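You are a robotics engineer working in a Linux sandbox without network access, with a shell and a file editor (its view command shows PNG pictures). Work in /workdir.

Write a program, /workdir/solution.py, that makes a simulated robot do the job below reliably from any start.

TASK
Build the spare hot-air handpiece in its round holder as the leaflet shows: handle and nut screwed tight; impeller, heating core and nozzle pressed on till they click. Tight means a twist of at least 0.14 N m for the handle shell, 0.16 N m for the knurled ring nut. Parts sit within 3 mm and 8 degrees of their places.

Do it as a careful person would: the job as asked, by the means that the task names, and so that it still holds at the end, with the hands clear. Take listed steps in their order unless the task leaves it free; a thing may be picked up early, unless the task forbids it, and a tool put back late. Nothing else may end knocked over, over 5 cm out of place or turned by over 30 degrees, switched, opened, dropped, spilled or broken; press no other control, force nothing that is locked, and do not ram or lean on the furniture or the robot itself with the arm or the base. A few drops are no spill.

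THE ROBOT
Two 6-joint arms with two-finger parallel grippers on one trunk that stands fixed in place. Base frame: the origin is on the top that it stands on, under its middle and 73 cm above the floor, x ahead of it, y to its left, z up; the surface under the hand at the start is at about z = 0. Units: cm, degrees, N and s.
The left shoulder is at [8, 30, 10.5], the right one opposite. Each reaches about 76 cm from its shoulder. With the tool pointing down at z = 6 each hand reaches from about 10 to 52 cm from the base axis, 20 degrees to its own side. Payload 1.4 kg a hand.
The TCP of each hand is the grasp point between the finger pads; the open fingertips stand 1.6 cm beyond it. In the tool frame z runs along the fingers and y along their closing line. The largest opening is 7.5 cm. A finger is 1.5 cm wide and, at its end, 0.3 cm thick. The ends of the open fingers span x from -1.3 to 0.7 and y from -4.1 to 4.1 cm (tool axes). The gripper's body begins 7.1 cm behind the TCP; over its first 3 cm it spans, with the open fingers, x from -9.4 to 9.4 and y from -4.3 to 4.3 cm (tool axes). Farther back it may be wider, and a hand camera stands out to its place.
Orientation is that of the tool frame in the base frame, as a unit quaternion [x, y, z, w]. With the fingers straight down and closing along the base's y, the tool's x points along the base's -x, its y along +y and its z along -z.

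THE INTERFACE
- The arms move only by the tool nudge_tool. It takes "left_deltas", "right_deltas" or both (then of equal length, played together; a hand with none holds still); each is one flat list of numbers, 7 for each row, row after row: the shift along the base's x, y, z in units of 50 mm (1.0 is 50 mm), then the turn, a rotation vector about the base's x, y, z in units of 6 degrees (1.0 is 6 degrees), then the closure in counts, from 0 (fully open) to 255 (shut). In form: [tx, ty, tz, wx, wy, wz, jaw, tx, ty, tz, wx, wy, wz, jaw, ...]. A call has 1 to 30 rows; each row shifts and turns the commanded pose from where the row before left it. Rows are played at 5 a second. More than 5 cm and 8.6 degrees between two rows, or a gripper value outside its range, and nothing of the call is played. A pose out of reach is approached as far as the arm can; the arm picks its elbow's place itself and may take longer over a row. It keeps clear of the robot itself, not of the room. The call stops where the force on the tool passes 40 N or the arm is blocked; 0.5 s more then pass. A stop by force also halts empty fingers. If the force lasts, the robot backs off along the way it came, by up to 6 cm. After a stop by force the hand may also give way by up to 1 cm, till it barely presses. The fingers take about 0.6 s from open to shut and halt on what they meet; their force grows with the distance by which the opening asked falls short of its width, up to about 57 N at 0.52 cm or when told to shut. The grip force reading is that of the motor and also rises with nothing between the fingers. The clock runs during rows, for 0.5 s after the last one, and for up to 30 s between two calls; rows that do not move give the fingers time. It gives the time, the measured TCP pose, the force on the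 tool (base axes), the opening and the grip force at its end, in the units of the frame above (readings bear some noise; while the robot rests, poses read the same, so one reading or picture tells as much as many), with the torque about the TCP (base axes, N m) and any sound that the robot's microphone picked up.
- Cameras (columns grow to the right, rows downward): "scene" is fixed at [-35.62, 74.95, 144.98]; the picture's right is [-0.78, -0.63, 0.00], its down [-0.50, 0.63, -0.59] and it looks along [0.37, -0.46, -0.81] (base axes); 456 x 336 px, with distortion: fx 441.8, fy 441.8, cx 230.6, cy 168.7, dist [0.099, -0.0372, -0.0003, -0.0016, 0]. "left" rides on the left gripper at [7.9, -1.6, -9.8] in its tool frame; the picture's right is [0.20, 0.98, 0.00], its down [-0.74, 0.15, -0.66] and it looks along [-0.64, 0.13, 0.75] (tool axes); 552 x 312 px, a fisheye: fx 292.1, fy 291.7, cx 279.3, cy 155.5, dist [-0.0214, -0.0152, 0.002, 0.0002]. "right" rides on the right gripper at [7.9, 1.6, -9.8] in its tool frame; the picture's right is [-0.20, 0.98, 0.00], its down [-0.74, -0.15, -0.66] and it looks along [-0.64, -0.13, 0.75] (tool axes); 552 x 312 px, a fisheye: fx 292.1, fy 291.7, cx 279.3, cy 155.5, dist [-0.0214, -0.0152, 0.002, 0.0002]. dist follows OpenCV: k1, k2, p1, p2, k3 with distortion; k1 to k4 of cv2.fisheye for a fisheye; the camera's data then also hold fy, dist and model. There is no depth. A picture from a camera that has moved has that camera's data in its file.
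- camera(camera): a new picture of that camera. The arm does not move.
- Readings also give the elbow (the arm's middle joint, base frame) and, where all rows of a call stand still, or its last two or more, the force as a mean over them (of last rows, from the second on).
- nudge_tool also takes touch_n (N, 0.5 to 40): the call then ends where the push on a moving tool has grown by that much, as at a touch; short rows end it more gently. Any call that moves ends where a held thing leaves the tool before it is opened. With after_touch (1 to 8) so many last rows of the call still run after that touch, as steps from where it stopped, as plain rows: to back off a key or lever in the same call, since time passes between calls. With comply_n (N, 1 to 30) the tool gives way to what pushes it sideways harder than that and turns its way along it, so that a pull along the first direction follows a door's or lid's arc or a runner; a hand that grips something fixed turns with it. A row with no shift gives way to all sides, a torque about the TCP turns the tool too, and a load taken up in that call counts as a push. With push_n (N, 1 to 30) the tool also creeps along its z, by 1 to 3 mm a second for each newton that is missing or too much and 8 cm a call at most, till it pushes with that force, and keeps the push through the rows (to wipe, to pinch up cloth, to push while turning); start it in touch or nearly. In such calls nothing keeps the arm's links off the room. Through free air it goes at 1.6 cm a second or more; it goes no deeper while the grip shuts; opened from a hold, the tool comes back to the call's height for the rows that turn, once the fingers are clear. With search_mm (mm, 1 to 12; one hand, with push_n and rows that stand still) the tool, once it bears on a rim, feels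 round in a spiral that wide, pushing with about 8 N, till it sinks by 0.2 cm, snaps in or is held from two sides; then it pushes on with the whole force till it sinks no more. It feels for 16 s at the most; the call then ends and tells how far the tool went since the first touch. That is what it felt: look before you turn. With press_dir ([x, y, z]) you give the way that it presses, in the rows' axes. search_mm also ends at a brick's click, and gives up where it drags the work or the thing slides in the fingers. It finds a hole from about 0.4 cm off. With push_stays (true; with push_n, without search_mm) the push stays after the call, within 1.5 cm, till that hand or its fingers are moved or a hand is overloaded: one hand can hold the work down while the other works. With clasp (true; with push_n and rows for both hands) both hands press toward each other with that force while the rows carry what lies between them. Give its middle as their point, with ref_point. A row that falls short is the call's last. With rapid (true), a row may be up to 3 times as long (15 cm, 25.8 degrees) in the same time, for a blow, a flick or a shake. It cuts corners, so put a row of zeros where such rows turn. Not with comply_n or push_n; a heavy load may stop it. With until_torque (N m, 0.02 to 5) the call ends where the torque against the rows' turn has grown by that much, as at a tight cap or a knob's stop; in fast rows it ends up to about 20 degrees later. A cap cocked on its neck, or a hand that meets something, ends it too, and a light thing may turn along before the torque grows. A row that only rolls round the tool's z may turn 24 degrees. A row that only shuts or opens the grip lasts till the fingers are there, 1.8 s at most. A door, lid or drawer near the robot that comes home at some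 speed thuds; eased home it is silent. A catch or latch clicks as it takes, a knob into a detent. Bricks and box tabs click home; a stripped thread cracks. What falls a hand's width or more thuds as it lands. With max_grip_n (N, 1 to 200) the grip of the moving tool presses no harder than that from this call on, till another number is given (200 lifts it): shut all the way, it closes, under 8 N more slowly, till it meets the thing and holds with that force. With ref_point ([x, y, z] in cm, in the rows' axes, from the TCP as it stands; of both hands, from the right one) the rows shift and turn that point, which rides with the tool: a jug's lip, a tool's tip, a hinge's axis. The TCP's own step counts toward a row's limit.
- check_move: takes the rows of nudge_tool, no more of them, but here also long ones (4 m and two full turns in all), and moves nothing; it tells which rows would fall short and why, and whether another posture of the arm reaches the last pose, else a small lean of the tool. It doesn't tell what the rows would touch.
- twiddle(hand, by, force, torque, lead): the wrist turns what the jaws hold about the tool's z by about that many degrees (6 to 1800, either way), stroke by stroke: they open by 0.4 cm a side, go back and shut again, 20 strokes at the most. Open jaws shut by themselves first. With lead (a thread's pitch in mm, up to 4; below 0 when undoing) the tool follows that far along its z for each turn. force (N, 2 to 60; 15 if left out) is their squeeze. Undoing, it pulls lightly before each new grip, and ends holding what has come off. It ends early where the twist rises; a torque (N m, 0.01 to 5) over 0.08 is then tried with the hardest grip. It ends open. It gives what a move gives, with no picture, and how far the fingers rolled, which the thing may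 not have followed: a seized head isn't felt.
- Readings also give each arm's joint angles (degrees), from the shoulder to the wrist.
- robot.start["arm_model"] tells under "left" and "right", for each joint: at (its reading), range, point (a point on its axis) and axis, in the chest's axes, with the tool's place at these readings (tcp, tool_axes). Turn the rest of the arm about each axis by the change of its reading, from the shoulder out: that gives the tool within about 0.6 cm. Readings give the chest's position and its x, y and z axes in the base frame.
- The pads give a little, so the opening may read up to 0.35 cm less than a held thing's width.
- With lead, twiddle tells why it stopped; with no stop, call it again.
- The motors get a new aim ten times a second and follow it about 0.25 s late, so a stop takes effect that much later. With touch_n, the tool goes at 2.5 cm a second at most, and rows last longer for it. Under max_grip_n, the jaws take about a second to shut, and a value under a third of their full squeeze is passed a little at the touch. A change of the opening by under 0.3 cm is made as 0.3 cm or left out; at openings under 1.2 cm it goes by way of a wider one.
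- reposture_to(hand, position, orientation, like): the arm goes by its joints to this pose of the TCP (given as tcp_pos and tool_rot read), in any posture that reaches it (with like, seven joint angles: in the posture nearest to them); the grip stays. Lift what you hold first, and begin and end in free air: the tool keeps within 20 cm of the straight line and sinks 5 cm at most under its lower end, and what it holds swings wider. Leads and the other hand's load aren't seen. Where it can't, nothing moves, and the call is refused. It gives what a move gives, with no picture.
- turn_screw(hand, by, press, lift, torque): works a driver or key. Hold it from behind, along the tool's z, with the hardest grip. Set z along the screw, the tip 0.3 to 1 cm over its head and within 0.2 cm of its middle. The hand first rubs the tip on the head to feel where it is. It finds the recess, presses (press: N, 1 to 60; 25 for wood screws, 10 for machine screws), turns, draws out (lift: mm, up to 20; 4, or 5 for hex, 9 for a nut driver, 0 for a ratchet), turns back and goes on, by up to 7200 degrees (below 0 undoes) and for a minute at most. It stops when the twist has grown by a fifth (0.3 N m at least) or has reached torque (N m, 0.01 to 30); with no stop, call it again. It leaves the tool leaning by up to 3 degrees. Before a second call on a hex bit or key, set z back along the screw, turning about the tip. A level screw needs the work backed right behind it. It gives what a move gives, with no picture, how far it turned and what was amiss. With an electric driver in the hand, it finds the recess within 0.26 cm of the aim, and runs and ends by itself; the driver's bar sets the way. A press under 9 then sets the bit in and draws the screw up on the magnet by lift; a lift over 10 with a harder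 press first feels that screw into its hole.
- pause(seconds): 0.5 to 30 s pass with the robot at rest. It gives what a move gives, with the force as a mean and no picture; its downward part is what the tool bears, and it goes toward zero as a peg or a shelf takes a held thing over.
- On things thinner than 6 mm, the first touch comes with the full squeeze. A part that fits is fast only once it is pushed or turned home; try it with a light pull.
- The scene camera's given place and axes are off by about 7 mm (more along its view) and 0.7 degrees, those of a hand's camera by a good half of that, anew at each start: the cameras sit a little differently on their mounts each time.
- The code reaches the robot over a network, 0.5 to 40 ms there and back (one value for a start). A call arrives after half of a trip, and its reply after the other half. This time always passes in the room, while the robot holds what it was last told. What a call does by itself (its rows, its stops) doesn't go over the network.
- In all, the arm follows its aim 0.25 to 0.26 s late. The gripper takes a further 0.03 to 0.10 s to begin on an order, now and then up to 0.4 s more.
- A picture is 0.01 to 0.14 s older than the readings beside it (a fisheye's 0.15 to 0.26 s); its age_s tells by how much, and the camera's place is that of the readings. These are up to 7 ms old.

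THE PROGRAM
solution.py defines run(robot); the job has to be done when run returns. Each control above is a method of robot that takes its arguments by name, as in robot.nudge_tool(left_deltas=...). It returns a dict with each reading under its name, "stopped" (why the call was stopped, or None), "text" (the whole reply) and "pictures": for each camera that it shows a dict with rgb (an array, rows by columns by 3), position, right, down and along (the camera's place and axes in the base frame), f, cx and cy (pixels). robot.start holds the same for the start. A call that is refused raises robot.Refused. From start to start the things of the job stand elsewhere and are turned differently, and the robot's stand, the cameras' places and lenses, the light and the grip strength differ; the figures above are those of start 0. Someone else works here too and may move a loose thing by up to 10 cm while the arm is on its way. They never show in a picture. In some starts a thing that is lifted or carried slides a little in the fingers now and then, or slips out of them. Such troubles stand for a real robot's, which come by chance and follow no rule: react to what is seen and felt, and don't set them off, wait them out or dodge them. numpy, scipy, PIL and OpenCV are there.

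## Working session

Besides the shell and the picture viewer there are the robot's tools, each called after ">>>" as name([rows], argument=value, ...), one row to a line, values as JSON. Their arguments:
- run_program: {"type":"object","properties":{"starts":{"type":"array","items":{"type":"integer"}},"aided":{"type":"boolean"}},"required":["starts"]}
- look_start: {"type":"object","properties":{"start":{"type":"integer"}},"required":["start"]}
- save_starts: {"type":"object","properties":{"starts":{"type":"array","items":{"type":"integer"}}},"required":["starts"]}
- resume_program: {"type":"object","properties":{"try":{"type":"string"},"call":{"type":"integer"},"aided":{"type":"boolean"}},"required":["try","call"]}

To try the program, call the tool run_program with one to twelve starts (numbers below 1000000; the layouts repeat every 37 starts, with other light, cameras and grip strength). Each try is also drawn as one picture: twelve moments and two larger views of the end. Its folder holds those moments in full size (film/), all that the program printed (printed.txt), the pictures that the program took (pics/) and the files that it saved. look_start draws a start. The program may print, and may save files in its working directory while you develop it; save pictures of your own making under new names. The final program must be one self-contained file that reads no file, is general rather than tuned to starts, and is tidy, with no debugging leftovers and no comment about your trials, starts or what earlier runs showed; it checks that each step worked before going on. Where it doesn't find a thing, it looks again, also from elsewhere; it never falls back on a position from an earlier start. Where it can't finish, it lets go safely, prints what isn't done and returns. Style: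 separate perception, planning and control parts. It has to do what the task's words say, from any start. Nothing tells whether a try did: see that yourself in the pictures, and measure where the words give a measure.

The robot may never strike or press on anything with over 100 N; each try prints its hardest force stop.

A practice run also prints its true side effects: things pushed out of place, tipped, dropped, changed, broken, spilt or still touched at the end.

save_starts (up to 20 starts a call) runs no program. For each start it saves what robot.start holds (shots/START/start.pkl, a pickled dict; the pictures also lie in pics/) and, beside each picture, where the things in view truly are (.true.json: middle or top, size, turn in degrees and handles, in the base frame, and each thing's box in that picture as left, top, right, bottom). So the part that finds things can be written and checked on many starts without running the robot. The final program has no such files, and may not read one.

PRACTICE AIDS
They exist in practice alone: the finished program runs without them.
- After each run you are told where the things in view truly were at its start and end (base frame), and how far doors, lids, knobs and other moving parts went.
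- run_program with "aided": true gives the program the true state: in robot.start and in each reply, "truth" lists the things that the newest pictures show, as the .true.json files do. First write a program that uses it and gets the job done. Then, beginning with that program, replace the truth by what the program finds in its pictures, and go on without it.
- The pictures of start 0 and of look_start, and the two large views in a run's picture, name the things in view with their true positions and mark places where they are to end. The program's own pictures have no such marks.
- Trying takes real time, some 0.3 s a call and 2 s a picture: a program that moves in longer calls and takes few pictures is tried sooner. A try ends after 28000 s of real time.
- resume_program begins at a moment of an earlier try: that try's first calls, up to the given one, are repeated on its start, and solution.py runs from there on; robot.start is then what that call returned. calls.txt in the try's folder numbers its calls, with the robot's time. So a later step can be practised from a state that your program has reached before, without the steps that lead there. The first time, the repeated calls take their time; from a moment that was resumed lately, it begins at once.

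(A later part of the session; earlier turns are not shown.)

>>> run_program(starts=[1], aided=true)

```text
start 1: the program ran to its end; ended at 11 s after 17 calls; force stops 0; side effects: none; picture: runs/003_start1/film.png
truly, at the start (base frame, cm): blower drum middle [22.8, -4.5, 2.0], turned -167.0 degrees; blower motor middle [20.3, 18.9, 2.6], turned 133.0 degrees; yellow damper ring middle [35.9, 35.8, 1.4], turned -161.0 degrees; blue grip sleeve middle [39.1, 26.5, 2.5], turned 19.0 degrees; red trim ring middle [46.1, 10.6, 0.6], turned -169.0 degrees; mica sleeve middle [28.7, 11.5, 2.5], turned 84.0 degrees; steel barrel middle [34.4, -15.0, 3.7], turned -25.0 degrees; orange insulating ring middle [34.9, -7.2, 0.4], turned -152.0 degrees; perforated heat guard middle [12.8, -12.2, 1.6], turned 102.0 degrees; white impeller middle [40.9, -7.0, 0.7], turned -80.0 degrees; handle shell middle [20.6, 8.2, 2.3], turned -29.0 degrees; ceramic heating core middle [40.9, 13.0, 0.9], turned 89.0 degrees; knurled ring nut middle [42.1, -16.1, 1.4], turned 54.0 degrees; brass nozzle middle [20.9, -18.0, 1.1], turned 23.0 degrees; scrap tray middle [26.5, -36.5, 0.9], turned -90.0 degrees; leaflet middle [49.4, -47.0, 13.3], turned -90.0 degrees
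truly, at the end (base frame, cm): blower drum middle [22.8, -4.5, 2.0], turned -167.0 degrees; blower motor middle [20.3, 18.9, 2.6], turned 133.0 degrees; blue grip sleeve middle [39.1, 26.5, 2.5], turned 19.0 degrees; red trim ring middle [46.1, 10.6, 0.6], turned -169.0 degrees; mica sleeve middle [28.7, 11.5, 2.5], turned 84.0 degrees; steel barrel middle [34.4, -15.0, 3.7], turned -25.0 degrees; orange insulating ring middle [34.9, -7.2, 0.4], turned -152.0 degrees; perforated heat guard middle [12.8, -12.2, 1.6], turned 102.0 degrees; white impeller middle [40.9, -7.0, 0.7], turned -80.0 degrees; handle shell middle [20.6, 8.2, 2.3], turned -29.0 degrees; ceramic heating core middle [40.9, 13.0, 0.9], turned 89.0 degrees; knurled ring nut middle [42.1, -16.1, 1.4], turned 54.0 degrees; brass nozzle middle [20.9, -18.0, 1.1], turned 23.0 degrees; scrap tray middle [26.5, -36.5, 0.9], turned -90.0 degrees; leaflet middle [61.1, 2.4, 13.3], turned -87.0 degrees; leaflet middle [49.4, -47.0, 13.3], turned -90.0 degrees
  28.92 21.8 ] rot err [ 0.09 -0.29  0.14] None [2.9, 0.6, 1.6] [2.0, 3.3, 0.0, 80.5, 71.6, 90.7, 1.7]
t: 1.4
left_tcp_pos: [39.2, 28.92, 21.8]
left_tool_rot: [0.001, 0.977, -0.001, 0.214]
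left_contact_force: [2.9, 0.6, 1.6]
left_wrist_torque: [-0.02, 0.06, -0.03]
left_finger_gap: 7.5
left_grasp_force: 0.0
left_joint angles: [2.0, 3.3, 0.0, 80.5, 71.6, 90.7, 1.7]
left_elbow: [9.52, 29.89, 36.88]
right_tcp_pos: [39.68, -29.64, 12.29]
right_tool_rot: [0.0, 1.0, 0.003, -0.012]
right_contact_force: [-0.7, 0.0, 0.7]
right_wrist_torque: [-0.01, 0.0, -0.03]
right_finger_gap: 7.5
right_grasp_force: 0.0
right_joint angles: [0.4, 25.8, 0.0, 73.5, 82.0, 89.7, 0.4]
right_elbow: [19.49, -29.89, 34.31]
left joints allow a turn about the tool's z of: [120.0, -120.0]
chest position: [-0.01, 0.0, 10.51]
chest axes: [[1.0, 0.0, 0.0], [0.0, 1.0, 0.0], [0.0, 0.0, 1.0]]
dict_keys(['stopped', 'text', 't', 'left_tcp_pos', 'left_tool_rot', 'left_contact_force', 'left_wrist_torque', 'left_finger_gap', 'left_grasp_force', 'left_joint angles', 'left_elbow', 'right_tcp_pos', 'right_tool_rot', 'right_contact_force', 'right_wrist_torque', 'right_finger_gap', 'right_grasp_force', 'right_joint angles', 'right_elbow', "left joints allow a turn about the tool's z of", 'chest position', 'chest axes', 'truth', 'pictures']) dict_keys([])
left go [44. 16. 20.] -> [43.67 16.16 20.3 ] rot err [-0.06 -0.09  0.22] None [0.7, 0.0, 0.9] [22.6, 13.9, 0.0, 73.0, 65.1, 101.0, 19.7]
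left go [42. 16. 12.] -> [42.25 15.94 11.89] rot err [ 0.06 -0.2  -0.22] None [1.9, -0.7, 1.3] [23.9, 9.1, 0.0, 98.1, 45.1, 101.7, 21.2]
left go [44.  6. 20.] -> [44.07  5.87 19.81] rot err [ 0.39  0.74 -0.13] None [0.8, -0.4, 0.1] [35.8, 28.1, 0.0, 54.1, 71.9, 107.2, 32.0]
left go [42.  6. 12.] -> [42.1   6.02 12.  ] rot err [-0.53 -0.57  0.21] None [3.2, -2.2, 1.0] [37.2, 21.4, 0.0, 81.5, 53.1, 107.6, 33.2]
left go [44. -4. 20.] -> [44.79 -2.99 19.97] rot err [ 4.06  4.33 -0.1 ] None [-1.7, 2.1, -1.2] [43.9, 48.9, 0.0, 19.0, 83.5, 110.4, 39.9]
left go [42. -4. 12.] -> [40.55 -2.64 10.42] rot err [-3.62 -4.21  0.22] None [3.2, -4.1, 1.4] [47.1, 40.0, 0.0, 55.4, 68.6, 110.8, 43.0]
left go [ 44. -14.  20.] -> [42.52 -7.24 13.01] rot err [ 0.22 -0.34  0.06] None [0.3, 2.3, -1.1] [49.2, 57.7, 0.0, 17.8, 83.9, 111.8, 45.0]
left go [ 42. -14.  12.] -> [42.47 -7.41 12.89] rot err [ 0.08 -0.2   0.14] None [0.8, -1.6, -1.8] [49.4, 58.6, 0.0, 16.3, 84.5, 112.1, 45.2]
taken
dict_keys(['stopped', 'text', 'taken', 'truth', 'pictures'])
```

```bash
cd /workdir; ls -R runs/003_start1 | head -60; cat runs/003_start1/calls.txt | cut -c1-200 | head; python3 - <<'E'
import cv2,glob,numpy as np
fs=sorted(glob.glob('runs/003_start1/pics/*left.png'))
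print(fs)
ims=[cv2.rotate(cv2.imread(f),cv2.ROTATE_180) for f in fs[-8:]]
cv2.imwrite('view/m.png',np.vstack([np.hstack(ims[i:i+2]) for i in range(0,8,2)]))
E
```

```text
runs/003_start1:
calls.txt
film
film.png
pics
printed.txt
solution.py

runs/003_start1/film:
00_0s.png
01_0s.png
02_5s.png
03_5s.png
04_5s.png
05_5s.png
06_11s.png
07_11s.png
08_11s.png
09_11s.png
10_11s.png
11_11s.png

runs/003_start1/pics:
000_left.json
000_left.png
000_right.json
000_right.png
000_scene.json
000_scene.png
003_left.json
003_left.png
005_left.json
005_left.png
008_left.json
008_left.png
010_left.json
010_left.png
012_left.json
012_left.png
014_left.json
014_left.png
016_left.json
016_left.png
019_left.json
019_left.png
1 1.4 s nudge_tool
2 2.7 s nudge_tool
3 2.8 s camera
4 3.9 s nudge_tool
5 3.9 s camera
6 5.2 s nudge_tool
7 5.2 s camera
8 6.3 s nudge_tool
9 6.3 s camera
10 7.7 s nudge_tool
['runs/003_start1/pics/000_left.png', 'runs/003_start1/pics/003_left.png', 'runs/003_start1/pics/005_left.png', 'runs/003_start1/pics/008_left.png', 'runs/003_start1/pics/010_left.png', 'runs/003_start1/pics/012_left.png', 'runs/003_start1/pics/014_left.png', 'runs/003_start1/pics/016_left.png', 'runs/003_start1/pics/019_left.png']
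```

View /workdir/view/m.png

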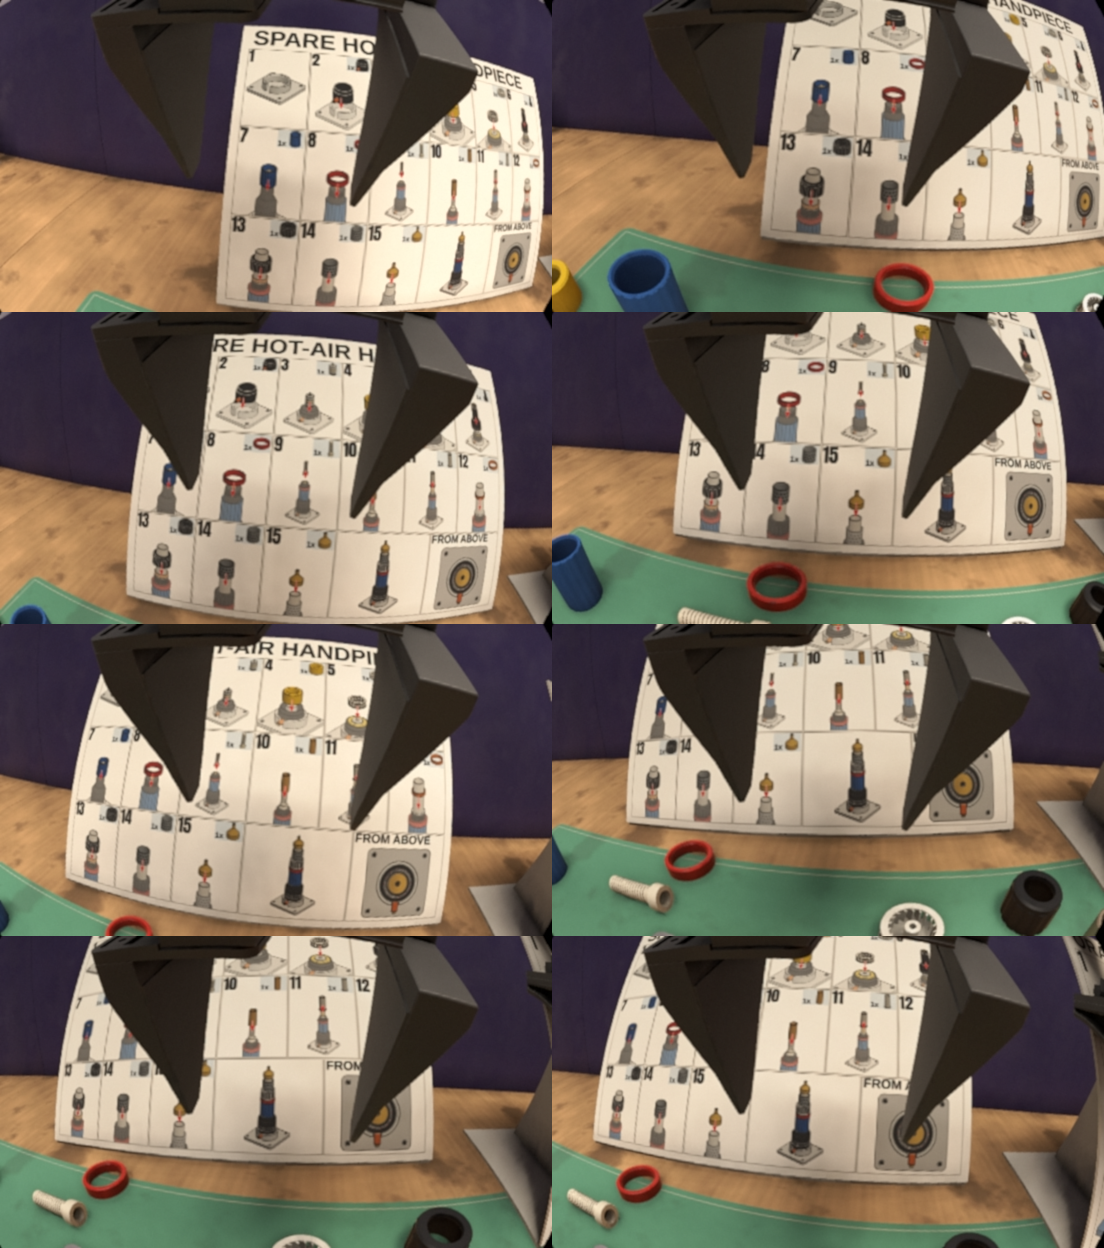

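```bash
cd /workdir; cat > dev/base.py <<'E'
import numpy as np, cv2, time, pickle
from scipy.spatial.transform import Rotation as Rot
np.set_printoptions(precision=2, suppress=True, linewidth=200)
DOWN = Rot.from_quat([0,1,0,0])
def orient(yaw=0,pitch=0,roll=0):
    return Rot.from_euler('z',yaw,degrees=True)*Rot.from_euler('y',-pitch,degrees=True)*Rot.from_euler('x',roll,degrees=True)*DOWN
class Arm:
    def __init__(s,robot,side,S):
        s.r=robot; s.side=side; s.S=S; s.jaw=0
        s.cp=s.pos; s.cR=s.rot
    @property
    def pos(s): return np.array(s.S['last'][s.side+'_tcp_pos'])
    @property
    def rot(s): return Rot.from_quat(s.S['last'][s.side+'_tool_rot'])
    def rows(s,dp,dr,n=None,step=4.0,astep=8):
        rv=dr.as_rotvec(degrees=True)
        if n is None: n=int(max(1,np.ceil(np.linalg.norm(dp)/step),np.ceil(np.linalg.norm(rv)/astep)))
        return [list(np.asarray(dp)/n/5)+list(rv/n/6)+[s.jaw] for _ in range(n)]
    def play(s,rows,**kw):
        r=s.r.nudge_tool(**{s.side+'_deltas':[float(x) for row in rows for x in row]},**kw)
        s.S['last']=r
        return r
    def go(s,p,R=None,n=None,**kw):
        R=s.cR if R is None else R
        p=np.array(p,float)
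        rows=s.rows(p-s.cp,R*s.cR.inv(),n=n)
        r=s.play(rows,**kw)
        s.cp=p; s.cR=R
        print(s.side,'go',p,'->',s.pos,'rot err',(R*s.rot.inv()).as_rotvec(degrees=True),r['stopped'],r[s.side+'_contact_force'],r[s.side+'_joint angles'])
        if r['stopped']: s.cp=s.pos; s.cR=s.rot
        return r
E
cat > dev/e1.py <<'E'
def run(robot):
    S={'last':robot.start}
    L=Arm(robot,'left',S); R=Arm(robot,'right',S)
    out=[]
    for A,ys,y0 in ((L,[19.9,12.9,5.9],29),(R,[-15,-8,-1],-29)):
        A.go([39,y0,22],orient(0,35))
        for y in ys:
            for s in [22,13.5,6]:
                c=np.array([51.45+s*0.45-0.052*(y-2.4),y,s*0.893])
                yaw=-12 if A is L else 12
                A.go(c+[-4.0,0,2.0],orient(yaw,42))
                r=robot.camera(camera=A.side)
                out.append(r['pictures'][A.side])
            A.go([45,y,15])
        A.go([39,y0,22],orient(0,0))
    pickle.dump(out,open('leaf.pkl','wb'))
E
cat dev/base.py dev/e1.py > solution.py
```

```text
(no output)
```

>>> run_program(starts=[1], aided=true)

```text
start 1: the program ran to its end; ended at 35 s after 46 calls; force stops 0; side effects: none; picture: runs/004_start1/film.png
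truly, at the start (base frame, cm): blower drum middle [22.8, -4.5, 2.0], turned -167.0 degrees; blower motor middle [20.3, 18.9, 2.6], turned 133.0 degrees; yellow damper ring middle [35.9, 35.8, 1.4], turned -161.0 degrees; blue grip sleeve middle [39.1, 26.5, 2.5], turned 19.0 degrees; red trim ring middle [46.1, 10.6, 0.6], turned -169.0 degrees; mica sleeve middle [28.7, 11.5, 2.5], turned 84.0 degrees; steel barrel middle [34.4, -15.0, 3.7], turned -25.0 degrees; orange insulating ring middle [34.9, -7.2, 0.4], turned -152.0 degrees; perforated heat guard middle [12.8, -12.2, 1.6], turned 102.0 degrees; white impeller middle [40.9, -7.0, 0.7], turned -80.0 degrees; handle shell middle [20.6, 8.2, 2.3], turned -29.0 degrees; ceramic heating core middle [40.9, 13.0, 0.9], turned 89.0 degrees; knurled ring nut middle [42.1, -16.1, 1.4], turned 54.0 degrees; brass nozzle middle [20.9, -18.0, 1.1], turned 23.0 degrees; scrap tray middle [26.5, -36.5, 0.9], turned -90.0 degrees; leaflet middle [49.4, -47.0, 13.3], turned -90.0 degrees
truly, at the end (base frame, cm): blower drum middle [22.8, -4.5, 2.0], turned -167.0 degrees; blower motor middle [20.3, 18.9, 2.6], turned 133.0 degrees; yellow damper ring middle [35.9, 35.8, 1.4], turned -161.0 degrees; blue grip sleeve middle [39.1, 26.5, 2.5], turned 19.0 degrees; red trim ring middle [46.1, 10.6, 0.6], turned -169.0 degrees; mica sleeve middle [28.7, 11.5, 2.5], turned 84.0 degrees; steel barrel middle [34.4, -15.0, 3.7], turned -25.0 degrees; orange insulating ring middle [34.9, -7.2, 0.4], turned -152.0 degrees; perforated heat guard middle [12.8, -12.2, 1.6], turned 102.0 degrees; white impeller middle [40.9, -7.0, 0.7], turned -80.0 degrees; handle shell middle [20.6, 8.2, 2.3], turned -29.0 degrees; ceramic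 heating core middle [40.9, 13.0, 0.9], turned 89.0 degrees; knurled ring nut middle [42.1, -16.1, 1.4], turned 54.0 degrees; brass nozzle middle [20.9, -18.0, 1.1], turned 23.0 degrees; scrap tray middle [26.5, -36.5, 0.9], turned -90.0 degrees; leaflet middle [49.4, -47.0, 13.3], turned -90.0 degrees
4, -1.7, 0.4] [29.3, 28.7, 0.0, 74.1, 37.9, 101.2, 13.0]
left go [49.97  5.9   7.36] -> [48.93  6.5   6.42] rot err [-0.17 -0.63  0.14] None [1.3, -1.7, 0.4] [31.7, 24.0, 0.0, 96.1, 20.2, 102.9, 14.9]
left go [45.   5.9 15. ] -> [43.97  6.88 13.6 ] rot err [-0.32 -0.61  0.2 ] None [0.4, -0.2, -0.6] [35.3, 12.0, 0.0, 95.3, 33.8, 105.1, 17.7]
left go [39. 29. 22.] -> [38.94 25.16 19.83] rot err [0.69 8.95 2.06] None [-2.4, 0.1, -2.8] [7.8, 18.0, 0.0, 65.8, 87.2, 90.3, 5.7]
right go [ 39. -29.  22.] -> [ 38.94 -29.15  21.94] rot err [-0.14 -0.7   0.07] None [-0.3, -0.1, -0.1] [1.7, -6.6, 0.0, 93.0, 59.3, 90.9, 1.5]
right go [ 58.25 -15.    21.65] -> [ 58.16 -15.48  21.89] rot err [-0.14  0.03  0.52] None [3.7, -0.2, 0.0] [16.2, 40.8, 0.0, 34.2, 63.1, 93.0, 3.6]
right go [ 54.43 -15.    14.06] -> [ 54.51 -15.29  13.85] rot err [ 0.16 -0.26  0.12] None [2.1, 0.5, 1.0] [17.8, 24.2, 0.0, 79.2, 35.1, 93.9, 4.3]
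right go [ 51.05 -15.     7.36] -> [ 50.87 -15.12   6.85] rot err [ 0.1  -0.27 -0.03] None [4.0, 0.2, 0.1] [19.6, 19.2, 0.0, 102.3, 17.1, 95.1, 5.7]
right go [ 45. -15.  15.] -> [ 44.98 -14.96  14.28] rot err [ 0.23 -0.51  0.01] None [-1.2, -1.0, -1.6] [23.2, 4.7, 0.0, 102.6, 31.8, 97.5, 8.4]
right go [57.89 -8.   21.65] -> [57.01 -8.63 21.55] rot err [-0.13  0.43  0.04] None [-1.6, -1.4, -0.4] [24.5, 49.2, 0.0, 19.3, 69.9, 98.4, 9.4]
right go [54.07 -8.   14.06] -> [53.59 -8.5  13.67] rot err [ 0.07 -0.06 -0.02] None [4.6, 1.2, 1.7] [26.5, 28.4, 0.0, 73.4, 37.2, 99.6, 10.9]
right go [50.69 -8.    7.36] -> [49.92 -8.43  6.66] rot err [ 0.28 -0.4   0.17] None [4.1, 1.2, 0.6] [28.8, 23.5, 0.0, 96.6, 19.8, 101.2, 12.7]
right go [45. -8. 15.] -> [44.04 -8.74 14.  ] rot err [ 0.26 -0.4  -0.09] None [1.1, 0.8, -0.9] [32.8, 9.5, 0.0, 97.7, 33.2, 103.7, 15.8]
right go [57.53 -1.   21.65] -> [54.75 -2.73 20.31] rot err [-0.11  0.54  0.3 ] None [-2.3, -0.1, -0.2] [32.1, 50.5, 0.0, 20.0, 68.8, 103.6, 15.4]
right go [53.7  -1.   14.06] -> [51.35 -2.61 12.21] rot err [ 0.16 -0.26  0.12] None [2.5, 2.4, 1.4] [34.4, 31.6, 0.0, 71.6, 37.4, 104.8, 17.1]
right go [50.33 -1.    7.36] -> [47.58 -2.65  5.25] rot err [ 0.38 -0.5  -0.05] None [1.0, 1.2, 0.1] [37.2, 27.2, 0.0, 94.0, 20.3, 106.5, 19.3]
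right go [45. -1. 15.] -> [42.43 -2.61 12.8 ] rot err [ 0.22 -0.41  0.02] None [0.6, -0.7, -1.4] [41.9, 15.5, 0.0, 92.6, 34.3, 109.4, 23.1]
right go [ 39. -29.  22.] -> [ 37.31 -26.37  19.29] rot err [-0.46  7.11 -1.95] None [-0.6, -0.9, -0.2] [6.1, 15.1, 0.0, 70.9, 86.9, 90.2, 4.2]
```

```bash
cd /workdir; cat > dev/cam.py <<'E'
import numpy as np, cv2
def project(p,X):
    X=np.asarray(X,float); d=X-np.asarray(p['position'])
    x=d@np.asarray(p['right']); y=d@np.asarray(p['down']); z=d@np.asarray(p['along'])
    k=p['dist']
    if p['model']=='fisheye':
        r=np.hypot(x,y)+1e-12; t=np.arctan2(r,z); t2=t*t
        td=t*(1+t2*(k[0]+t2*(k[1]+t2*(k[2]+t2*k[3]))))
        return np.stack([p['f']*td*x/r+p['cx'],p['fy']*td*y/r+p['cy']],-1)
    a=x/z;b=y/z;r2=a*a+b*b
    g=1+r2*(k[0]+r2*(k[1]+r2*k[4]))
    return np.stack([p['f']*(a*g+2*k[2]*a*b+k[3]*(r2+2*a*a))+p['cx'],p['fy']*(b*g+k[2]*(r2+2*b*b)+2*k[3]*a*b)+p['cy']],-1)
E
cat > dev/leaf.py <<'E'
import sys; sys.path.insert(0,'dev')
from cam import *
import pickle
out=pickle.load(open('runs/004_start1/leaf.pkl','rb'))
tiles={}
i=0
for y in [19.9,12.9,5.9,-15,-8,-1]:
    for s in [22,13.5,6]:
        p=out[i]; i+=1
        u,v=np.meshgrid(np.linspace(5,-5,400),np.linspace(5,-5.5,420))
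        Y=y+u; Sx=s+v-1
        X=np.stack([51.45+Sx*0.45-0.052*(Y-2.4),Y,Sx*0.893],-1)
        m=project(p,X).astype(np.float32)
        tiles[(y,s)]=cv2.remap(p['rgb'],m[...,0],m[...,1],cv2.INTER_LANCZOS4)
for nm,ys in (('a',[19.9,12.9,5.9]),('b',[-1,-8,-15])):
    cv2.imwrite(f'view/{nm}.png',np.vstack([np.hstack([tiles[(y,s)] for y in ys]) for s in [22,13.5,6]])[...,::-1])
E
python3 dev/leaf.py
```

```text
(no output)
```

View /workdir/view/a.png

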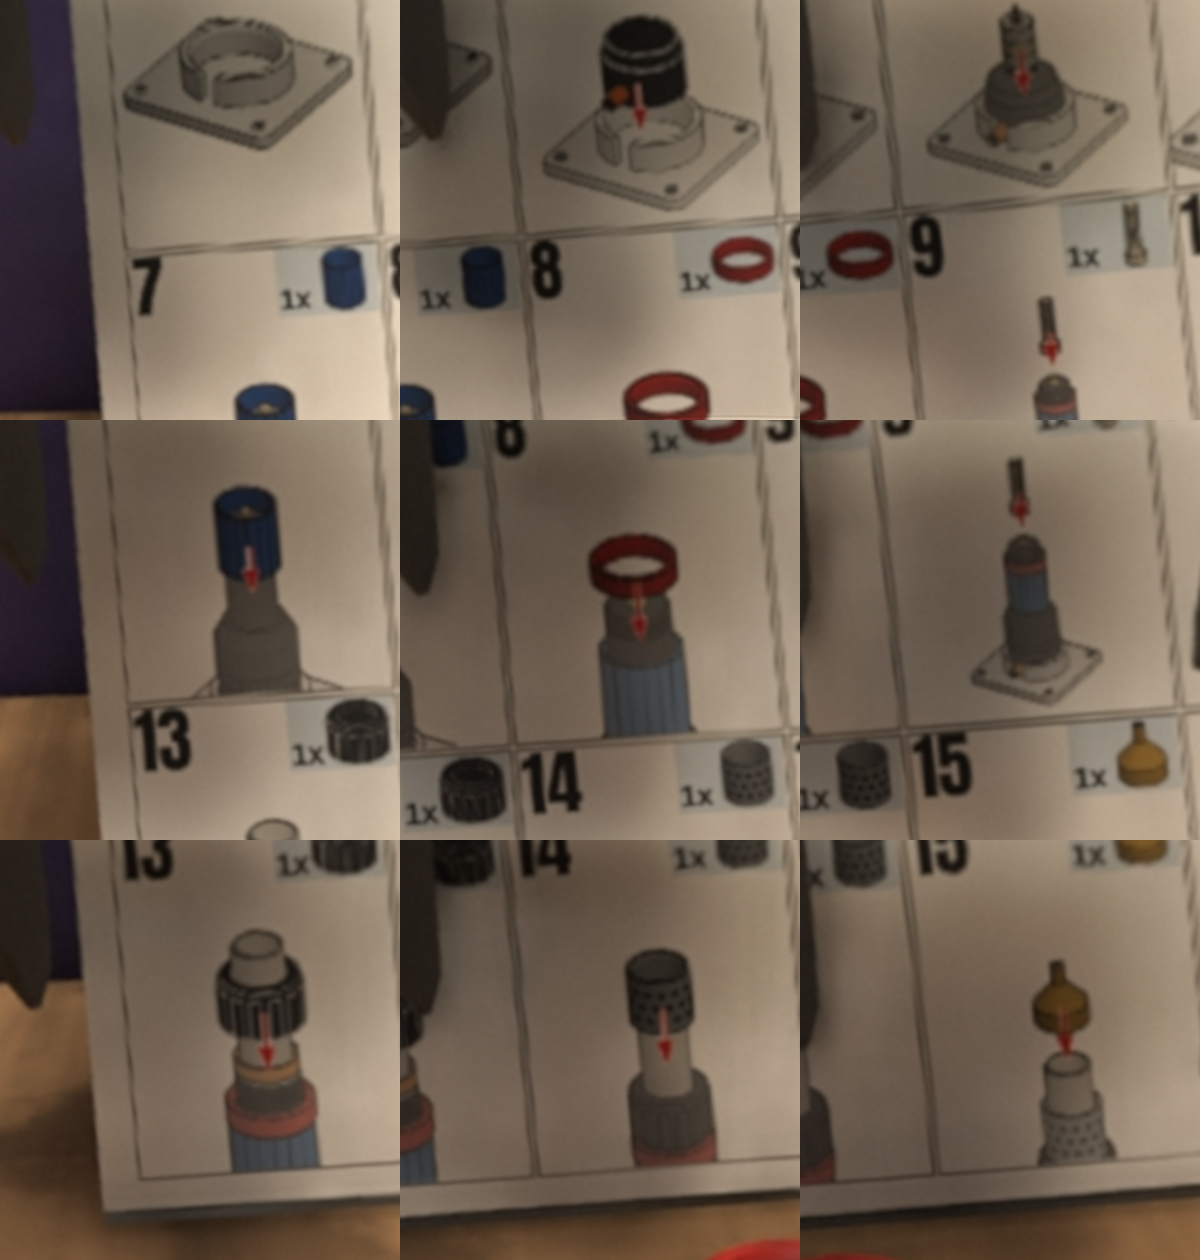

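View /workdir/view/b.png

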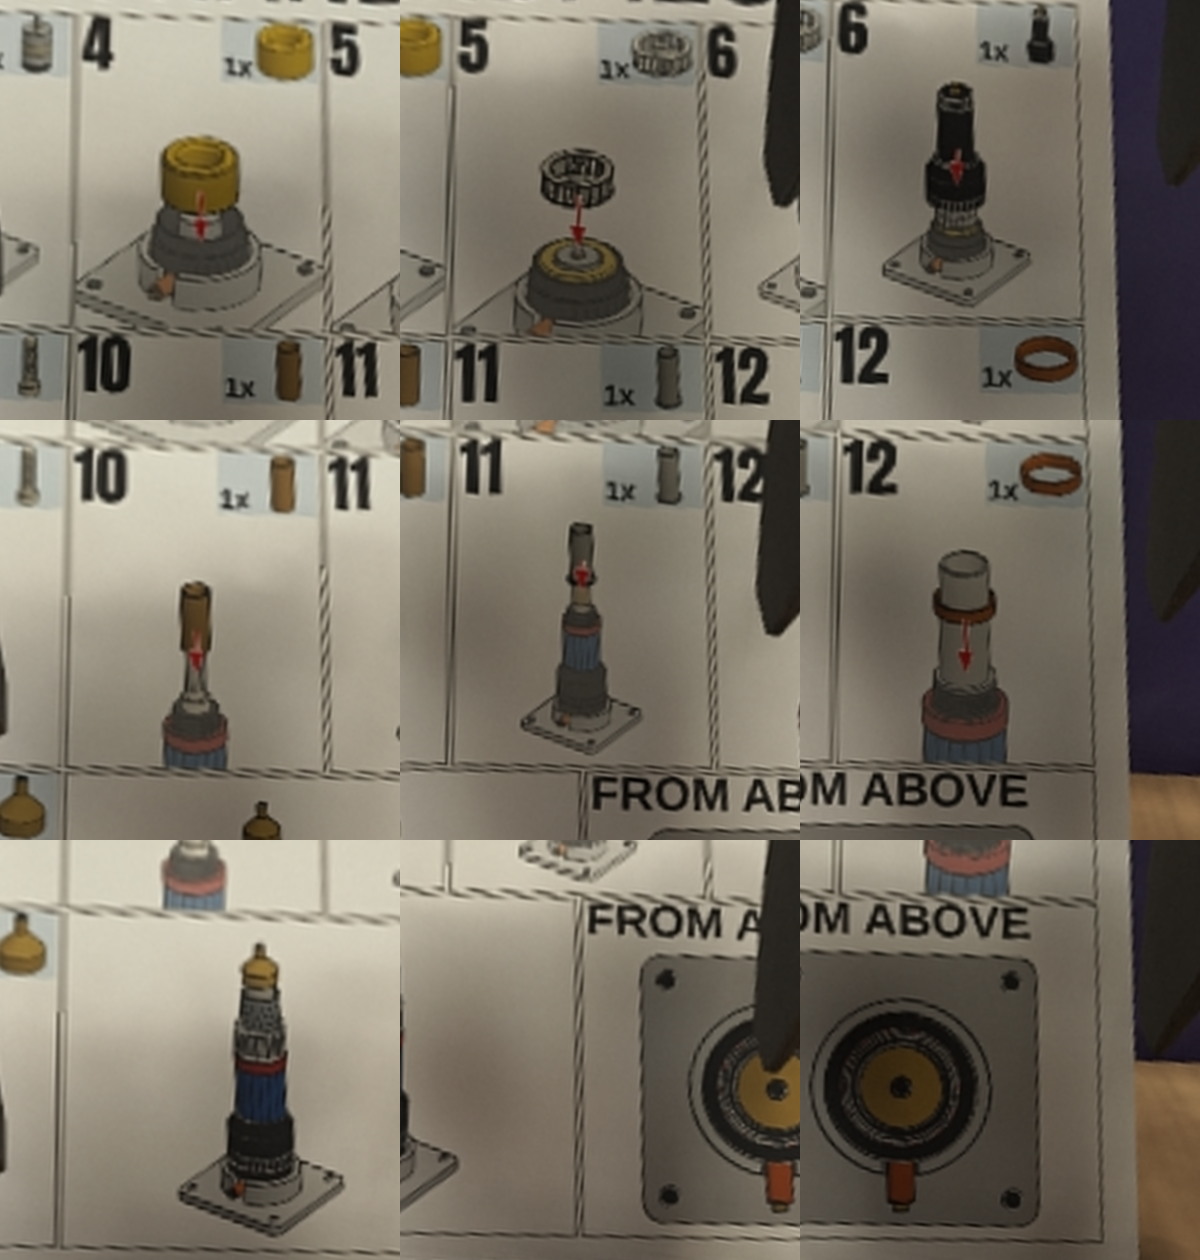

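```bash
cd /workdir; which gcc g++ clang cc tcc; pip list 2>/dev/null; lscpu | egrep 'Model name|Flags' | cut -c1-900; df -h . | tail -1
```

```text
/dev/vda        252G  1.4G   80G   2% /which: no gcc in (/usr/local/sbin:/usr/local/bin:/usr/sbin:/usr/bin:/sbin:/bin)
which: no g++ in (/usr/local/sbin:/usr/local/bin:/usr/sbin:/usr/bin:/sbin:/bin)
which: no clang in (/usr/local/sbin:/usr/local/bin:/usr/sbin:/usr/bin:/sbin:/bin)
which: no cc in (/usr/local/sbin:/usr/local/bin:/usr/sbin:/usr/bin:/sbin:/bin)
which: no tcc in (/usr/local/sbin:/usr/local/bin:/usr/sbin:/usr/bin:/sbin:/bin)
bash: lscpu: command not found
```

>>> save_starts(starts=[37,38,39,74,75])

```text
shots/37: start.pkl, pics/000_scene.true.json, pics/000_right.true.json, pics/000_left.true.json
shots/38: start.pkl, pics/000_scene.true.json, pics/000_right.true.json, pics/000_left.true.json
shots/39: start.pkl, pics/000_scene.true.json, pics/000_right.true.json, pics/000_left.true.json
shots/74: start.pkl, pics/000_scene.true.json, pics/000_right.true.json, pics/000_left.true.json
shots/75: start.pkl, pics/000_scene.true.json, pics/000_right.true.json, pics/000_left.true.json
```

```bash
cd /workdir; cat > dev/kin.py <<'E'
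import numpy as np
from scipy.spatial.transform import Rotation as Rot
DOWN = Rot.from_quat([0,1,0,0])
def orient(yaw=0,pitch=0,roll=0):
    return Rot.from_euler('z',yaw,degrees=True)*Rot.from_euler('y',-pitch,degrees=True)*Rot.from_euler('x',roll,degrees=True)*DOWN
def rodr(a,t):
    K=np.array([[0,-a[2],a[1]],[a[2],0,-a[0]],[-a[1],a[0],0]])
    return np.eye(3)+np.sin(t)*K+(1-np.cos(t))*K@K
class Kin:
    def __init__(s,start,side):
        m=start['arm_model'][side]; u=[0,1,3,4,5,6]; s.u=u
        s.at=np.array(m['at'])[u]; s.rng=np.array(m['range'])[u]
        s.pt=np.array(m['point'])[u]+np.array([0,0,10.5]); s.ax=np.array(m['axis'])[u]; s.ax/=np.linalg.norm(s.ax,axis=1)[:,None]
        s.tcp=np.array(m['tcp'])+np.array([0,0,10.5]); s.R0=Rot.from_matrix(np.array(m['tool_axes']).T).as_matrix()
    def fk(s,q,full=False):
        R=np.eye(3); t=np.zeros(3); P=[];A=[]
        for i in range(6):
            P.append(R@s.pt[i]+t); A.append(R@s.ax[i])
            Ri=rodr(s.ax[i],np.radians(q[i]-s.at[i]))
            t=t+R@(s.pt[i]-Ri@s.pt[i]); R=R@Ri
        p=R@s.tcp+t; Rt=R@s.R0
        if full: return p,Rt,np.array(P),np.array(A)
        return p,Rt
    def ik(s,p,R,q0,it=60):
        q=np.array(q0,float)
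        for _ in range(it):
            pp,Rt,P,A=s.fk(q,True)
            e=np.r_[p-pp,15*Rot.from_matrix(R@Rt.T).as_rotvec()]
            if np.abs(e).max()<1e-3: break
            J=np.vstack([np.cross(A,pp-P).T,15*A.T])
            dq=np.degrees(J.T@np.linalg.solve(J@J.T+0.05*np.eye(6),e))
            dq*=min(1,25/np.abs(dq).max())
            q=np.clip(q+dq,s.rng[:,0],s.rng[:,1])
        return q,np.abs(e).max()
E
cat > dev/k1.py <<'E'
import sys; sys.path.insert(0,'dev')
from kin import *
import pickle
np.set_printoptions(precision=2,suppress=True,linewidth=200)
d=pickle.load(open('shots/0/start.pkl','rb'))
for side in ['left','right']:
    K=Kin(d,side)
    p,R,P,A=K.fk(np.array([0,0,90,90,90,0.]),True); print(p);print(R);print(P);print(A)
K=Kin(d,'left')
for pitch in [0,15,30,45,60,90]:
    print('pitch',pitch,' r from joint 1 axis across, z down')
    print('   ',' '.join(f'{r:3d}' for r in range(6,70,3)))
    for z in [1,4,8,12,16,18,20,22,24,26,28,30,34,38]:
        row=''
        for r in range(6,70,3):
            q,e=K.ik(np.array([6+r,30,z]),orient(0,pitch).as_matrix(),K.at)
            row+=f' {q[3]:3.0f}' if e<0.02 else '   .'
        print(f'{z:3d}'+row)
E
python3 dev/k1.py
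```

```text
[28.1  30.   18.87]
[[-1. -0.  0.]
 [-0.  1.  0.]
 [-0.  0. -1.]]
[[ 6.   30.    6.41]
 [ 8.   29.99 10.5 ]
 [ 7.99 29.99 36.91]
 [32.49 30.   42.9 ]
 [36.45 30.   35.5 ]
 [32.5  30.   31.97]]
[[ 0.  0. -1.]
 [ 0.  1.  0.]
 [ 0.  1. -0.]
 [ 0.  1. -0.]
 [ 1. -0.  0.]
 [-0. -0.  1.]]
[ 28.1  -30.    18.87]
[[-1. -0. -0.]
 [-0.  1.  0.]
 [ 0.  0. -1.]]
[[  6.   -30.     6.41]
 [  8.   -29.99  10.5 ]
 [  8.   -29.99  36.91]
 [ 32.5  -29.99  42.9 ]
 [ 36.45 -30.    35.5 ]
 [ 32.5  -30.    31.98]]
[[ 0.  0.  1.]
 [-0.  1.  0.]
 [-0.  1. -0.]
 [-0.  1. -0.]
 [-1. -0.  0.]
 [-0.  0. -1.]]
pitch 0  r from joint 1 axis across, z down
      6   9  12  15  18  21  24  27  30  33  36  39  42  45  48  51  54  57  60  63  66  69
  1  61  56  52  49  48  48  49  50  52  55  59  63  69  77   .   .   .   .   .   .   .   .
  4  70  64  60  58  56  56  56  57  59  61  65  69  75  84   .   .   .   .   .   .   .   .
  8  79  74  70  68  66  65  65  66  68  70  73  78  85   .   .   .   .   .   .   .   .   .
 12  87  83  80  77  75  74  74  75  77  79  82  88   .   .   .   .   .   .   .   .   .   .
 16   .   .   .  86  84  83  83  84  86   .   .   .   .   .   .   .   .   .   .   .   .   .
 18   .   .   .   .   .   .   .   .   .   .   .   .   .   .   .   .   .   .   .   .   .   .
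 20   .   .   .   .   .   .   .   .   .   .   .   .   .   .   .   .   .   .   .   .   .   .
 22   .   .   .   .   .   .   .   .   .   .   .   .   .   .   .   .   .   .   .   .   .   .
 24   .   .   .   .   .   .   .   .   .   .   .   .   .   .   .   .   .   .   .   .   .   .
 26   .   .   .   .   .   .   .   .   .   .   .   .   .   .   .   .   .   .   .   .   .   .
 28   .   .   .   .   .   .   .   .   .   .   .   .   .   .   .   .   .   .   .   .   .   .
 30   .   .   .   .   .   .   .   .   .   .   .   .   .   .   .   .   .   .   .   .   .   .
 34   .   .   .   .   .   .   .   .   .   .   .   .   .   .   .   .   .   .   .   .   .   .
 38   .   .   .   .   .   .   .   .   .   .   .   .   .   .   .   .   .   .   .   .   .   .
pitch 15  r from joint 1 axis across, z down
      6   9  12  15  18  21  24  27  30  33  36  39  42  45  48  51  54  57  60  63  66  69
  1  66  56  48  42  38  36  34  34  35  36  38  40  44  48  53  61   .   .   .   .   .   .
  4  72  63  56  51  46  44  42  41  42  43  44  47  50  54  60  69   .   .   .   .   .   .
  8  78  71  65  60  56  54  52  51  51  52  53  55  58  63  69   .   .   .   .   .   .   .
 12  85  79  73  69  66  63  61  60  60  61  62  64  68  73  83   .   .   .   .   .   .   .
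 16   .  86  81  77  74  72  70  69  69  70  71  74  78  86   .   .   .   .   .   .   .   .
 18   .   .  85  81  78  76  75  74  74  75  76  79  85   .   .   .   .   .   .   .   .   .
 20   .   .   .  85  83  81  79  78  79  80  82  85   .   .   .   .   .   .   .   .   .   .
 22   .   .   .   .  87  85  84  83  84  85  88   .   .   .   .   .   .   .   .   .   .   .
 24   .   .   .   .   .   .   .   .   .   .   .   .   .   .   .   .   .   .   .   .   .   .
 26   .   .   .   .   .   .   .   .   .   .   .   .   .   .   .   .   .   .   .   .   .   .
 28   .   .   .   .   .   .   .   .   .   .   .   .   .   .   .   .   .   .   .   .   .   .
 30   .   .   .   .   .   .   .   .   .   .   .   .   .   .   .   .   .   .   .   .   .   .
 34   .   .   .   .   .   .   .   .   .   .   .   .   .   .   .   .   .   .   .   .   .   .
 38   .   .   .   .   .   .   .   .   .   .   .   .   .   .   .   .   .   .   .   .   .   .
pitch 30  r from joint 1 axis across, z down
      6   9  12  15  18  21  24  27  30  33  36  39  42  45  48  51  54  57  60  63  66  69
  1  75  62  49  38  30  23  19  17  16  16  16  18  20  22  26  30  35  42  59   .   .   .
  4  76  65  55  46  38  32  28  25  24  23  23  25  26  29  32  36  41  49   .   .   .   .
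  8  79  70  62  54  48  43  39  36  34  33  33  34  35  37  40  44  50  61   .   .   .   .
 12  82  75  68  62  56  52  48  45  43  42  42  43  44  46  49  54  62   .   .   .   .   .
 16  87  80  74  69  64  60  57  54  52  51  51  52  53  55  59  65   .   .   .   .   .   .
 18   .  83  77  72  68  64  61  58  57  56  56  56  58  61  65  73   .   .   .   .   .   .
 20   .  86  81  76  72  68  65  63  61  60  60  61  63  66  72   .   .   .   .   .   .   .
 22   .   .  84  79  75  72  69  67  66  65  65  66  68  72  81   .   .   .   .   .   .   .
 24   .   .  87  83  79  76  74  72  70  70  70  72  74  80   .   .   .   .   .   .   .   .
 26   .   .   .  87  83  80  78  76  75  75  76  78  82   .   .   .   .   .   .   .   .   .
 28   .   .   .   .  87  85  83  81  80  80  82  85   .   .   .   .   .   .   .   .   .   .
 30   .   .   .   .   .   .  87  86  86  87   .   .   .   .   .   .   .   .   .   .   .   .
 34   .   .   .   .   .   .   .   .   .   .   .   .   .   .   .   .   .   .   .   .   .   .
 38   .   .   .   .   .   .   .   .   .   .   .   .   .   .   .   .   .   .   .   .   .   .
pitch 45  r from joint 1 axis across, z down
      6   9  12  15  18  21  24  27  30  33  36  39  42  45  48  51  54  57  60  63  66  69
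  1   .   .   .  42  26  13   4  -2  -6  -7  -8  -7  -6  -4  -1   2   6  10  16  23  36   .
  4   .   .  58  45  33  22  14   8   4   2   1   1   2   3   5   8  11  16  21  29   .   .
  8   .  71  61  50  41  32  25  20  16  13  11  11  11  12  14  16  19  24  29  38   .   .
 12  81  72  64  55  48  41  35  30  26  23  21  20  20  21  23  25  28  32  39   .   .   .
 16  82  75  68  61  54  48  43  38  35  32  31  30  29  30  31  34  37  42  52   .   .   .
 18  84  77  70  63  57  52  47  43  39  37  35  34  34  35  36  39  42  48   .   .   .   .
 20  85  79  72  66  60  55  51  47  44  41  40  39  39  39  41  44  48  56   .   .   .   .
 22  87  81  75  69  64  59  54  51  48  46  44  43  43  44  46  49  54   .   .   .   .   .
 24   .  83  77  72  67  62  58  55  52  50  49  48  48  49  51  55  62   .   .   .   .   .
 26   .  85  80  75  70  66  62  59  56  54  53  53  53  54  57  62   .   .   .   .   .   .
 28   .   .  83  78  74  70  66  63  61  59  58  58  58  60  64  73   .   .   .   .   .   .
 30   .   .  86  82  77  73  70  67  65  64  63  63  64  67  73   .   .   .   .   .   .   .
 34   .   .   .   .  85  82  79  77  75  74  74  76  80   .   .   .   .   .   .   .   .   .
 38   .   .   .   .   .   .   .   .   .   .   .   .   .   .   .   .   .   .   .   .   .   .
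pitch 60  r from joint 1 axis across, z down
      6   9  12  15  18  21  24  27  30  33  36  39  42  45  48  51  54  57  60  63  66  69
  1   .   .   .   .   .   .   . -27 -33 -36 -37 -36 -34 -32 -30 -27 -23 -20 -15 -10  -4   4
  4   .   .   .   .  36  17   1 -11 -19 -24 -26 -26 -26 -25 -23 -20 -17 -14 -10  -5   1   9
  8   .   .   .   .  38  25  13   3  -5 -10 -13 -14 -15 -15 -13 -12  -9  -6  -2   2   8  18
 12   .   .   .  51  41  31  22  13   7   2  -1  -4  -5  -5  -4  -3  -1   2   6  10  17  30
 16   .   .  62  53  45  37  29  22  17  12   9   6   5   5   5   6   8  10  14  19  27   .
 18  78  71  63  55  47  40  33  26  21  17  14  11  10   9   9  10  12  15  19  24  34   .
 20  79  71  64  57  49  42  36  30  25  21  18  16  14  14  14  15  17  19  23  30   .   .
 22  80  72  65  59  52  45  39  34  29  26  23  20  19  18  19  20  21  24  29  36   .   .
 24  81  74  67  61  54  48  43  38  33  30  27  25  23  23  23  24  26  29  34  47   .   .
 26  82  75  69  63  57  51  46  41  37  34  31  29  28  27  28  29  31  35  42   .   .   .
 28  83  77  71  65  60  54  49  45  41  38  35  34  33  32  33  34  37  41  54   .   .   .
 30  85  79  73  68  62  57  53  49  45  42  40  38  37  37  38  39  43  49   .   .   .   .
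 34   .  84  79  74  69  64  60  56  53  51  49  48  47  47  49  52  63   .   .   .   .   .
 38   .   .  86  81  76  72  68  65  62  60  59  58  59  61  67   .   .   .   .   .   .   .
pitch 90  r from joint 1 axis across, z down
      6   9  12  15  18  21  24  27  30  33  36  39  42  45  48  51  54  57  60  63  66  69
  1   .   .   .   .   .   .   .   .   .   .   .   .   .   .   .   . -83 -77 -72 -67 -61 -54
  4   .   .   .   .   .   .   .   .   .   .   .   .   .   . -87 -82 -77 -72 -68 -62 -57 -51
  8   .   .   .   .   .   .   .   .   .   .   . -86 -83 -80 -76 -73 -69 -65 -61 -56 -51 -46
 12   .   .   .   .   .   .   .   .   . -61 -66 -68 -68 -67 -65 -63 -60 -57 -54 -49 -45 -40
 16   .   .   .   .   .   .   2 -15 -30 -41 -48 -52 -54 -55 -54 -53 -51 -49 -46 -42 -38 -33
 18   .   .   .   .   .   .   4 -11 -23 -33 -40 -45 -48 -49 -49 -48 -46 -44 -42 -38 -34 -29
 20   .   .   .   .   .   .   6  -7 -18 -27 -34 -39 -41 -43 -43 -43 -42 -40 -38 -34 -30 -26
 22   .   .   .   .   .  19   8  -3 -13 -22 -28 -33 -36 -38 -38 -38 -37 -36 -33 -30 -27 -22
 24   .   .   .   .   .  20  10  -0  -9 -17 -23 -27 -30 -32 -33 -33 -33 -31 -29 -26 -22 -17
 26   .   .   .   .  30  21  12   3  -5 -12 -18 -22 -25 -27 -28 -29 -28 -27 -25 -22 -18 -13
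 28   .   .   .  39  31  22  14   6  -1  -8 -13 -17 -20 -22 -24 -24 -24 -22 -20 -18 -14  -8
 30   .   .  47  39  32  24  16   9   2  -4  -9 -13 -16 -18 -19 -19 -19 -18 -16 -13  -9  -3
 34  62  55  48  41  35  28  21  15   9   4  -0  -4  -7  -9 -10 -10 -10  -9  -7  -4   1  12
 38  64  57  51  45  38  32  26  21  16  12   8   4   2   0  -1  -1  -1   1   3   8  17   .
```

```bash
cd /workdir; cat > dev/base2.py <<'E'
import numpy as np, cv2, time, pickle
np.set_printoptions(precision=2, suppress=True, linewidth=200)
class Arm:
    def __init__(s,robot,side,S):
        s.r=robot; s.side=side; s.S=S; s.jaw=0; s.K=Kin(robot.start,side)
        s.cp=s.pos; s.cR=s.rot
    @property
    def pos(s): return np.array(s.S['last'][s.side+'_tcp_pos'])
    @property
    def rot(s): return Rot.from_quat(s.S['last'][s.side+'_tool_rot'])
    @property
    def q(s): return np.array(s.S['last'][s.side+'_joint angles'])[s.K.u]
    @property
    def F(s): return np.array(s.S['last'][s.side+'_contact_force'])
    @property
    def gap(s): return s.S['last'][s.side+'_finger_gap']
    def rows(s,dp,dr,n=None,step=4.0,astep=8):
        rv=dr.as_rotvec(degrees=True)
        if n is None: n=int(max(1,np.ceil(np.linalg.norm(dp)/step),np.ceil(np.linalg.norm(rv)/astep)))
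        return [list(np.asarray(dp)/n/5)+list(rv/n/6)+[s.jaw] for _ in range(n)]
    def play(s,rows,**kw):
        r=s.r.nudge_tool(**{s.side+'_deltas':[float(x) for row in rows for x in row]},**kw)
        s.S['last']=r
        return r
    def can(s,p,R):
        q,e=s.K.ik(np.array(p,float),R.as_matrix(),s.K.at if s.side=='right' else np.array([0,25,75,80,90,0.]))
        return e<0.02 and np.all(q>s.K.rng[:,0]+1.5) and np.all(q<s.K.rng[:,1]-1.5) and q[2]>12
    def go(s,p,R=None,n=None,quiet=False,**kw):
        R=s.cR if R is None else R
        p=np.array(p,float)
        rows=s.rows(p-s.cp,R*s.cR.inv(),n=n)
        r=s.play(rows,**kw)
        s.cp=p; s.cR=R
        if not quiet: print(s.side,'go',p,'->',s.pos,'rot err',(R*s.rot.inv()).as_rotvec(degrees=True),r['stopped'],s.F,s.q)
        if r['stopped']: s.cp=s.pos; s.cR=s.rot
        return r
    def shot(s,out,tag=None):
        r=s.r.camera(camera=s.side)
        out.append(dict(side=s.side,pic=r['pictures'][s.side],truth=r.get('truth'),q=s.q,pos=s.pos,rot=s.rot.as_matrix(),gap=s.gap,tag=tag,cp=s.cp,cR=s.cR.as_matrix()))
        return out[-1]
E
cat > dev/e1.py <<'E'
def run(robot):
    S={'last':robot.start}
    L=Arm(robot,'left',S); R=Arm(robot,'right',S)
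    out=[]
    rng=np.random.default_rng(0)
    for A,sg in ((L,1),(R,-1)):
        home=(A.cp.copy(),A.cR)
        A.shot(out)
        k=0
        A.go([33,30*sg,16],orient(0,10))
        while k<22:
            p=np.array([rng.uniform(20,42),sg*rng.uniform(-5,30),rng.uniform(12,20)])
            az=np.degrees(np.arctan2(p[1]-30*sg,p[0]-6))
            o=orient(az,rng.uniform(-5,30),rng.uniform(-20,20))*Rot.from_euler('z',rng.uniform(-70,70),degrees=True)
            if not A.can(p,o): continue
            mid=A.cR*Rot.from_rotvec((A.cR.inv()*o).as_rotvec()/2)
            if not A.can((p+A.cp)/2,mid): continue
            A.go(p,o); robot.pause(seconds=0.5); A.shot(out); k+=1
        A.go([33,30*sg,15],orient(0,10))
        A.go(*home)
    for ax in range(3):
        for d in [1]*6+[-1]*8:
            p=L.cp.copy(); p[ax]+=0.1*d
            L.go(p)
    pickle.dump(out,open('d.pkl','wb'))
E
cat dev/kin.py dev/base2.py dev/e1.py > solution.py
```

```text
(no output)
```

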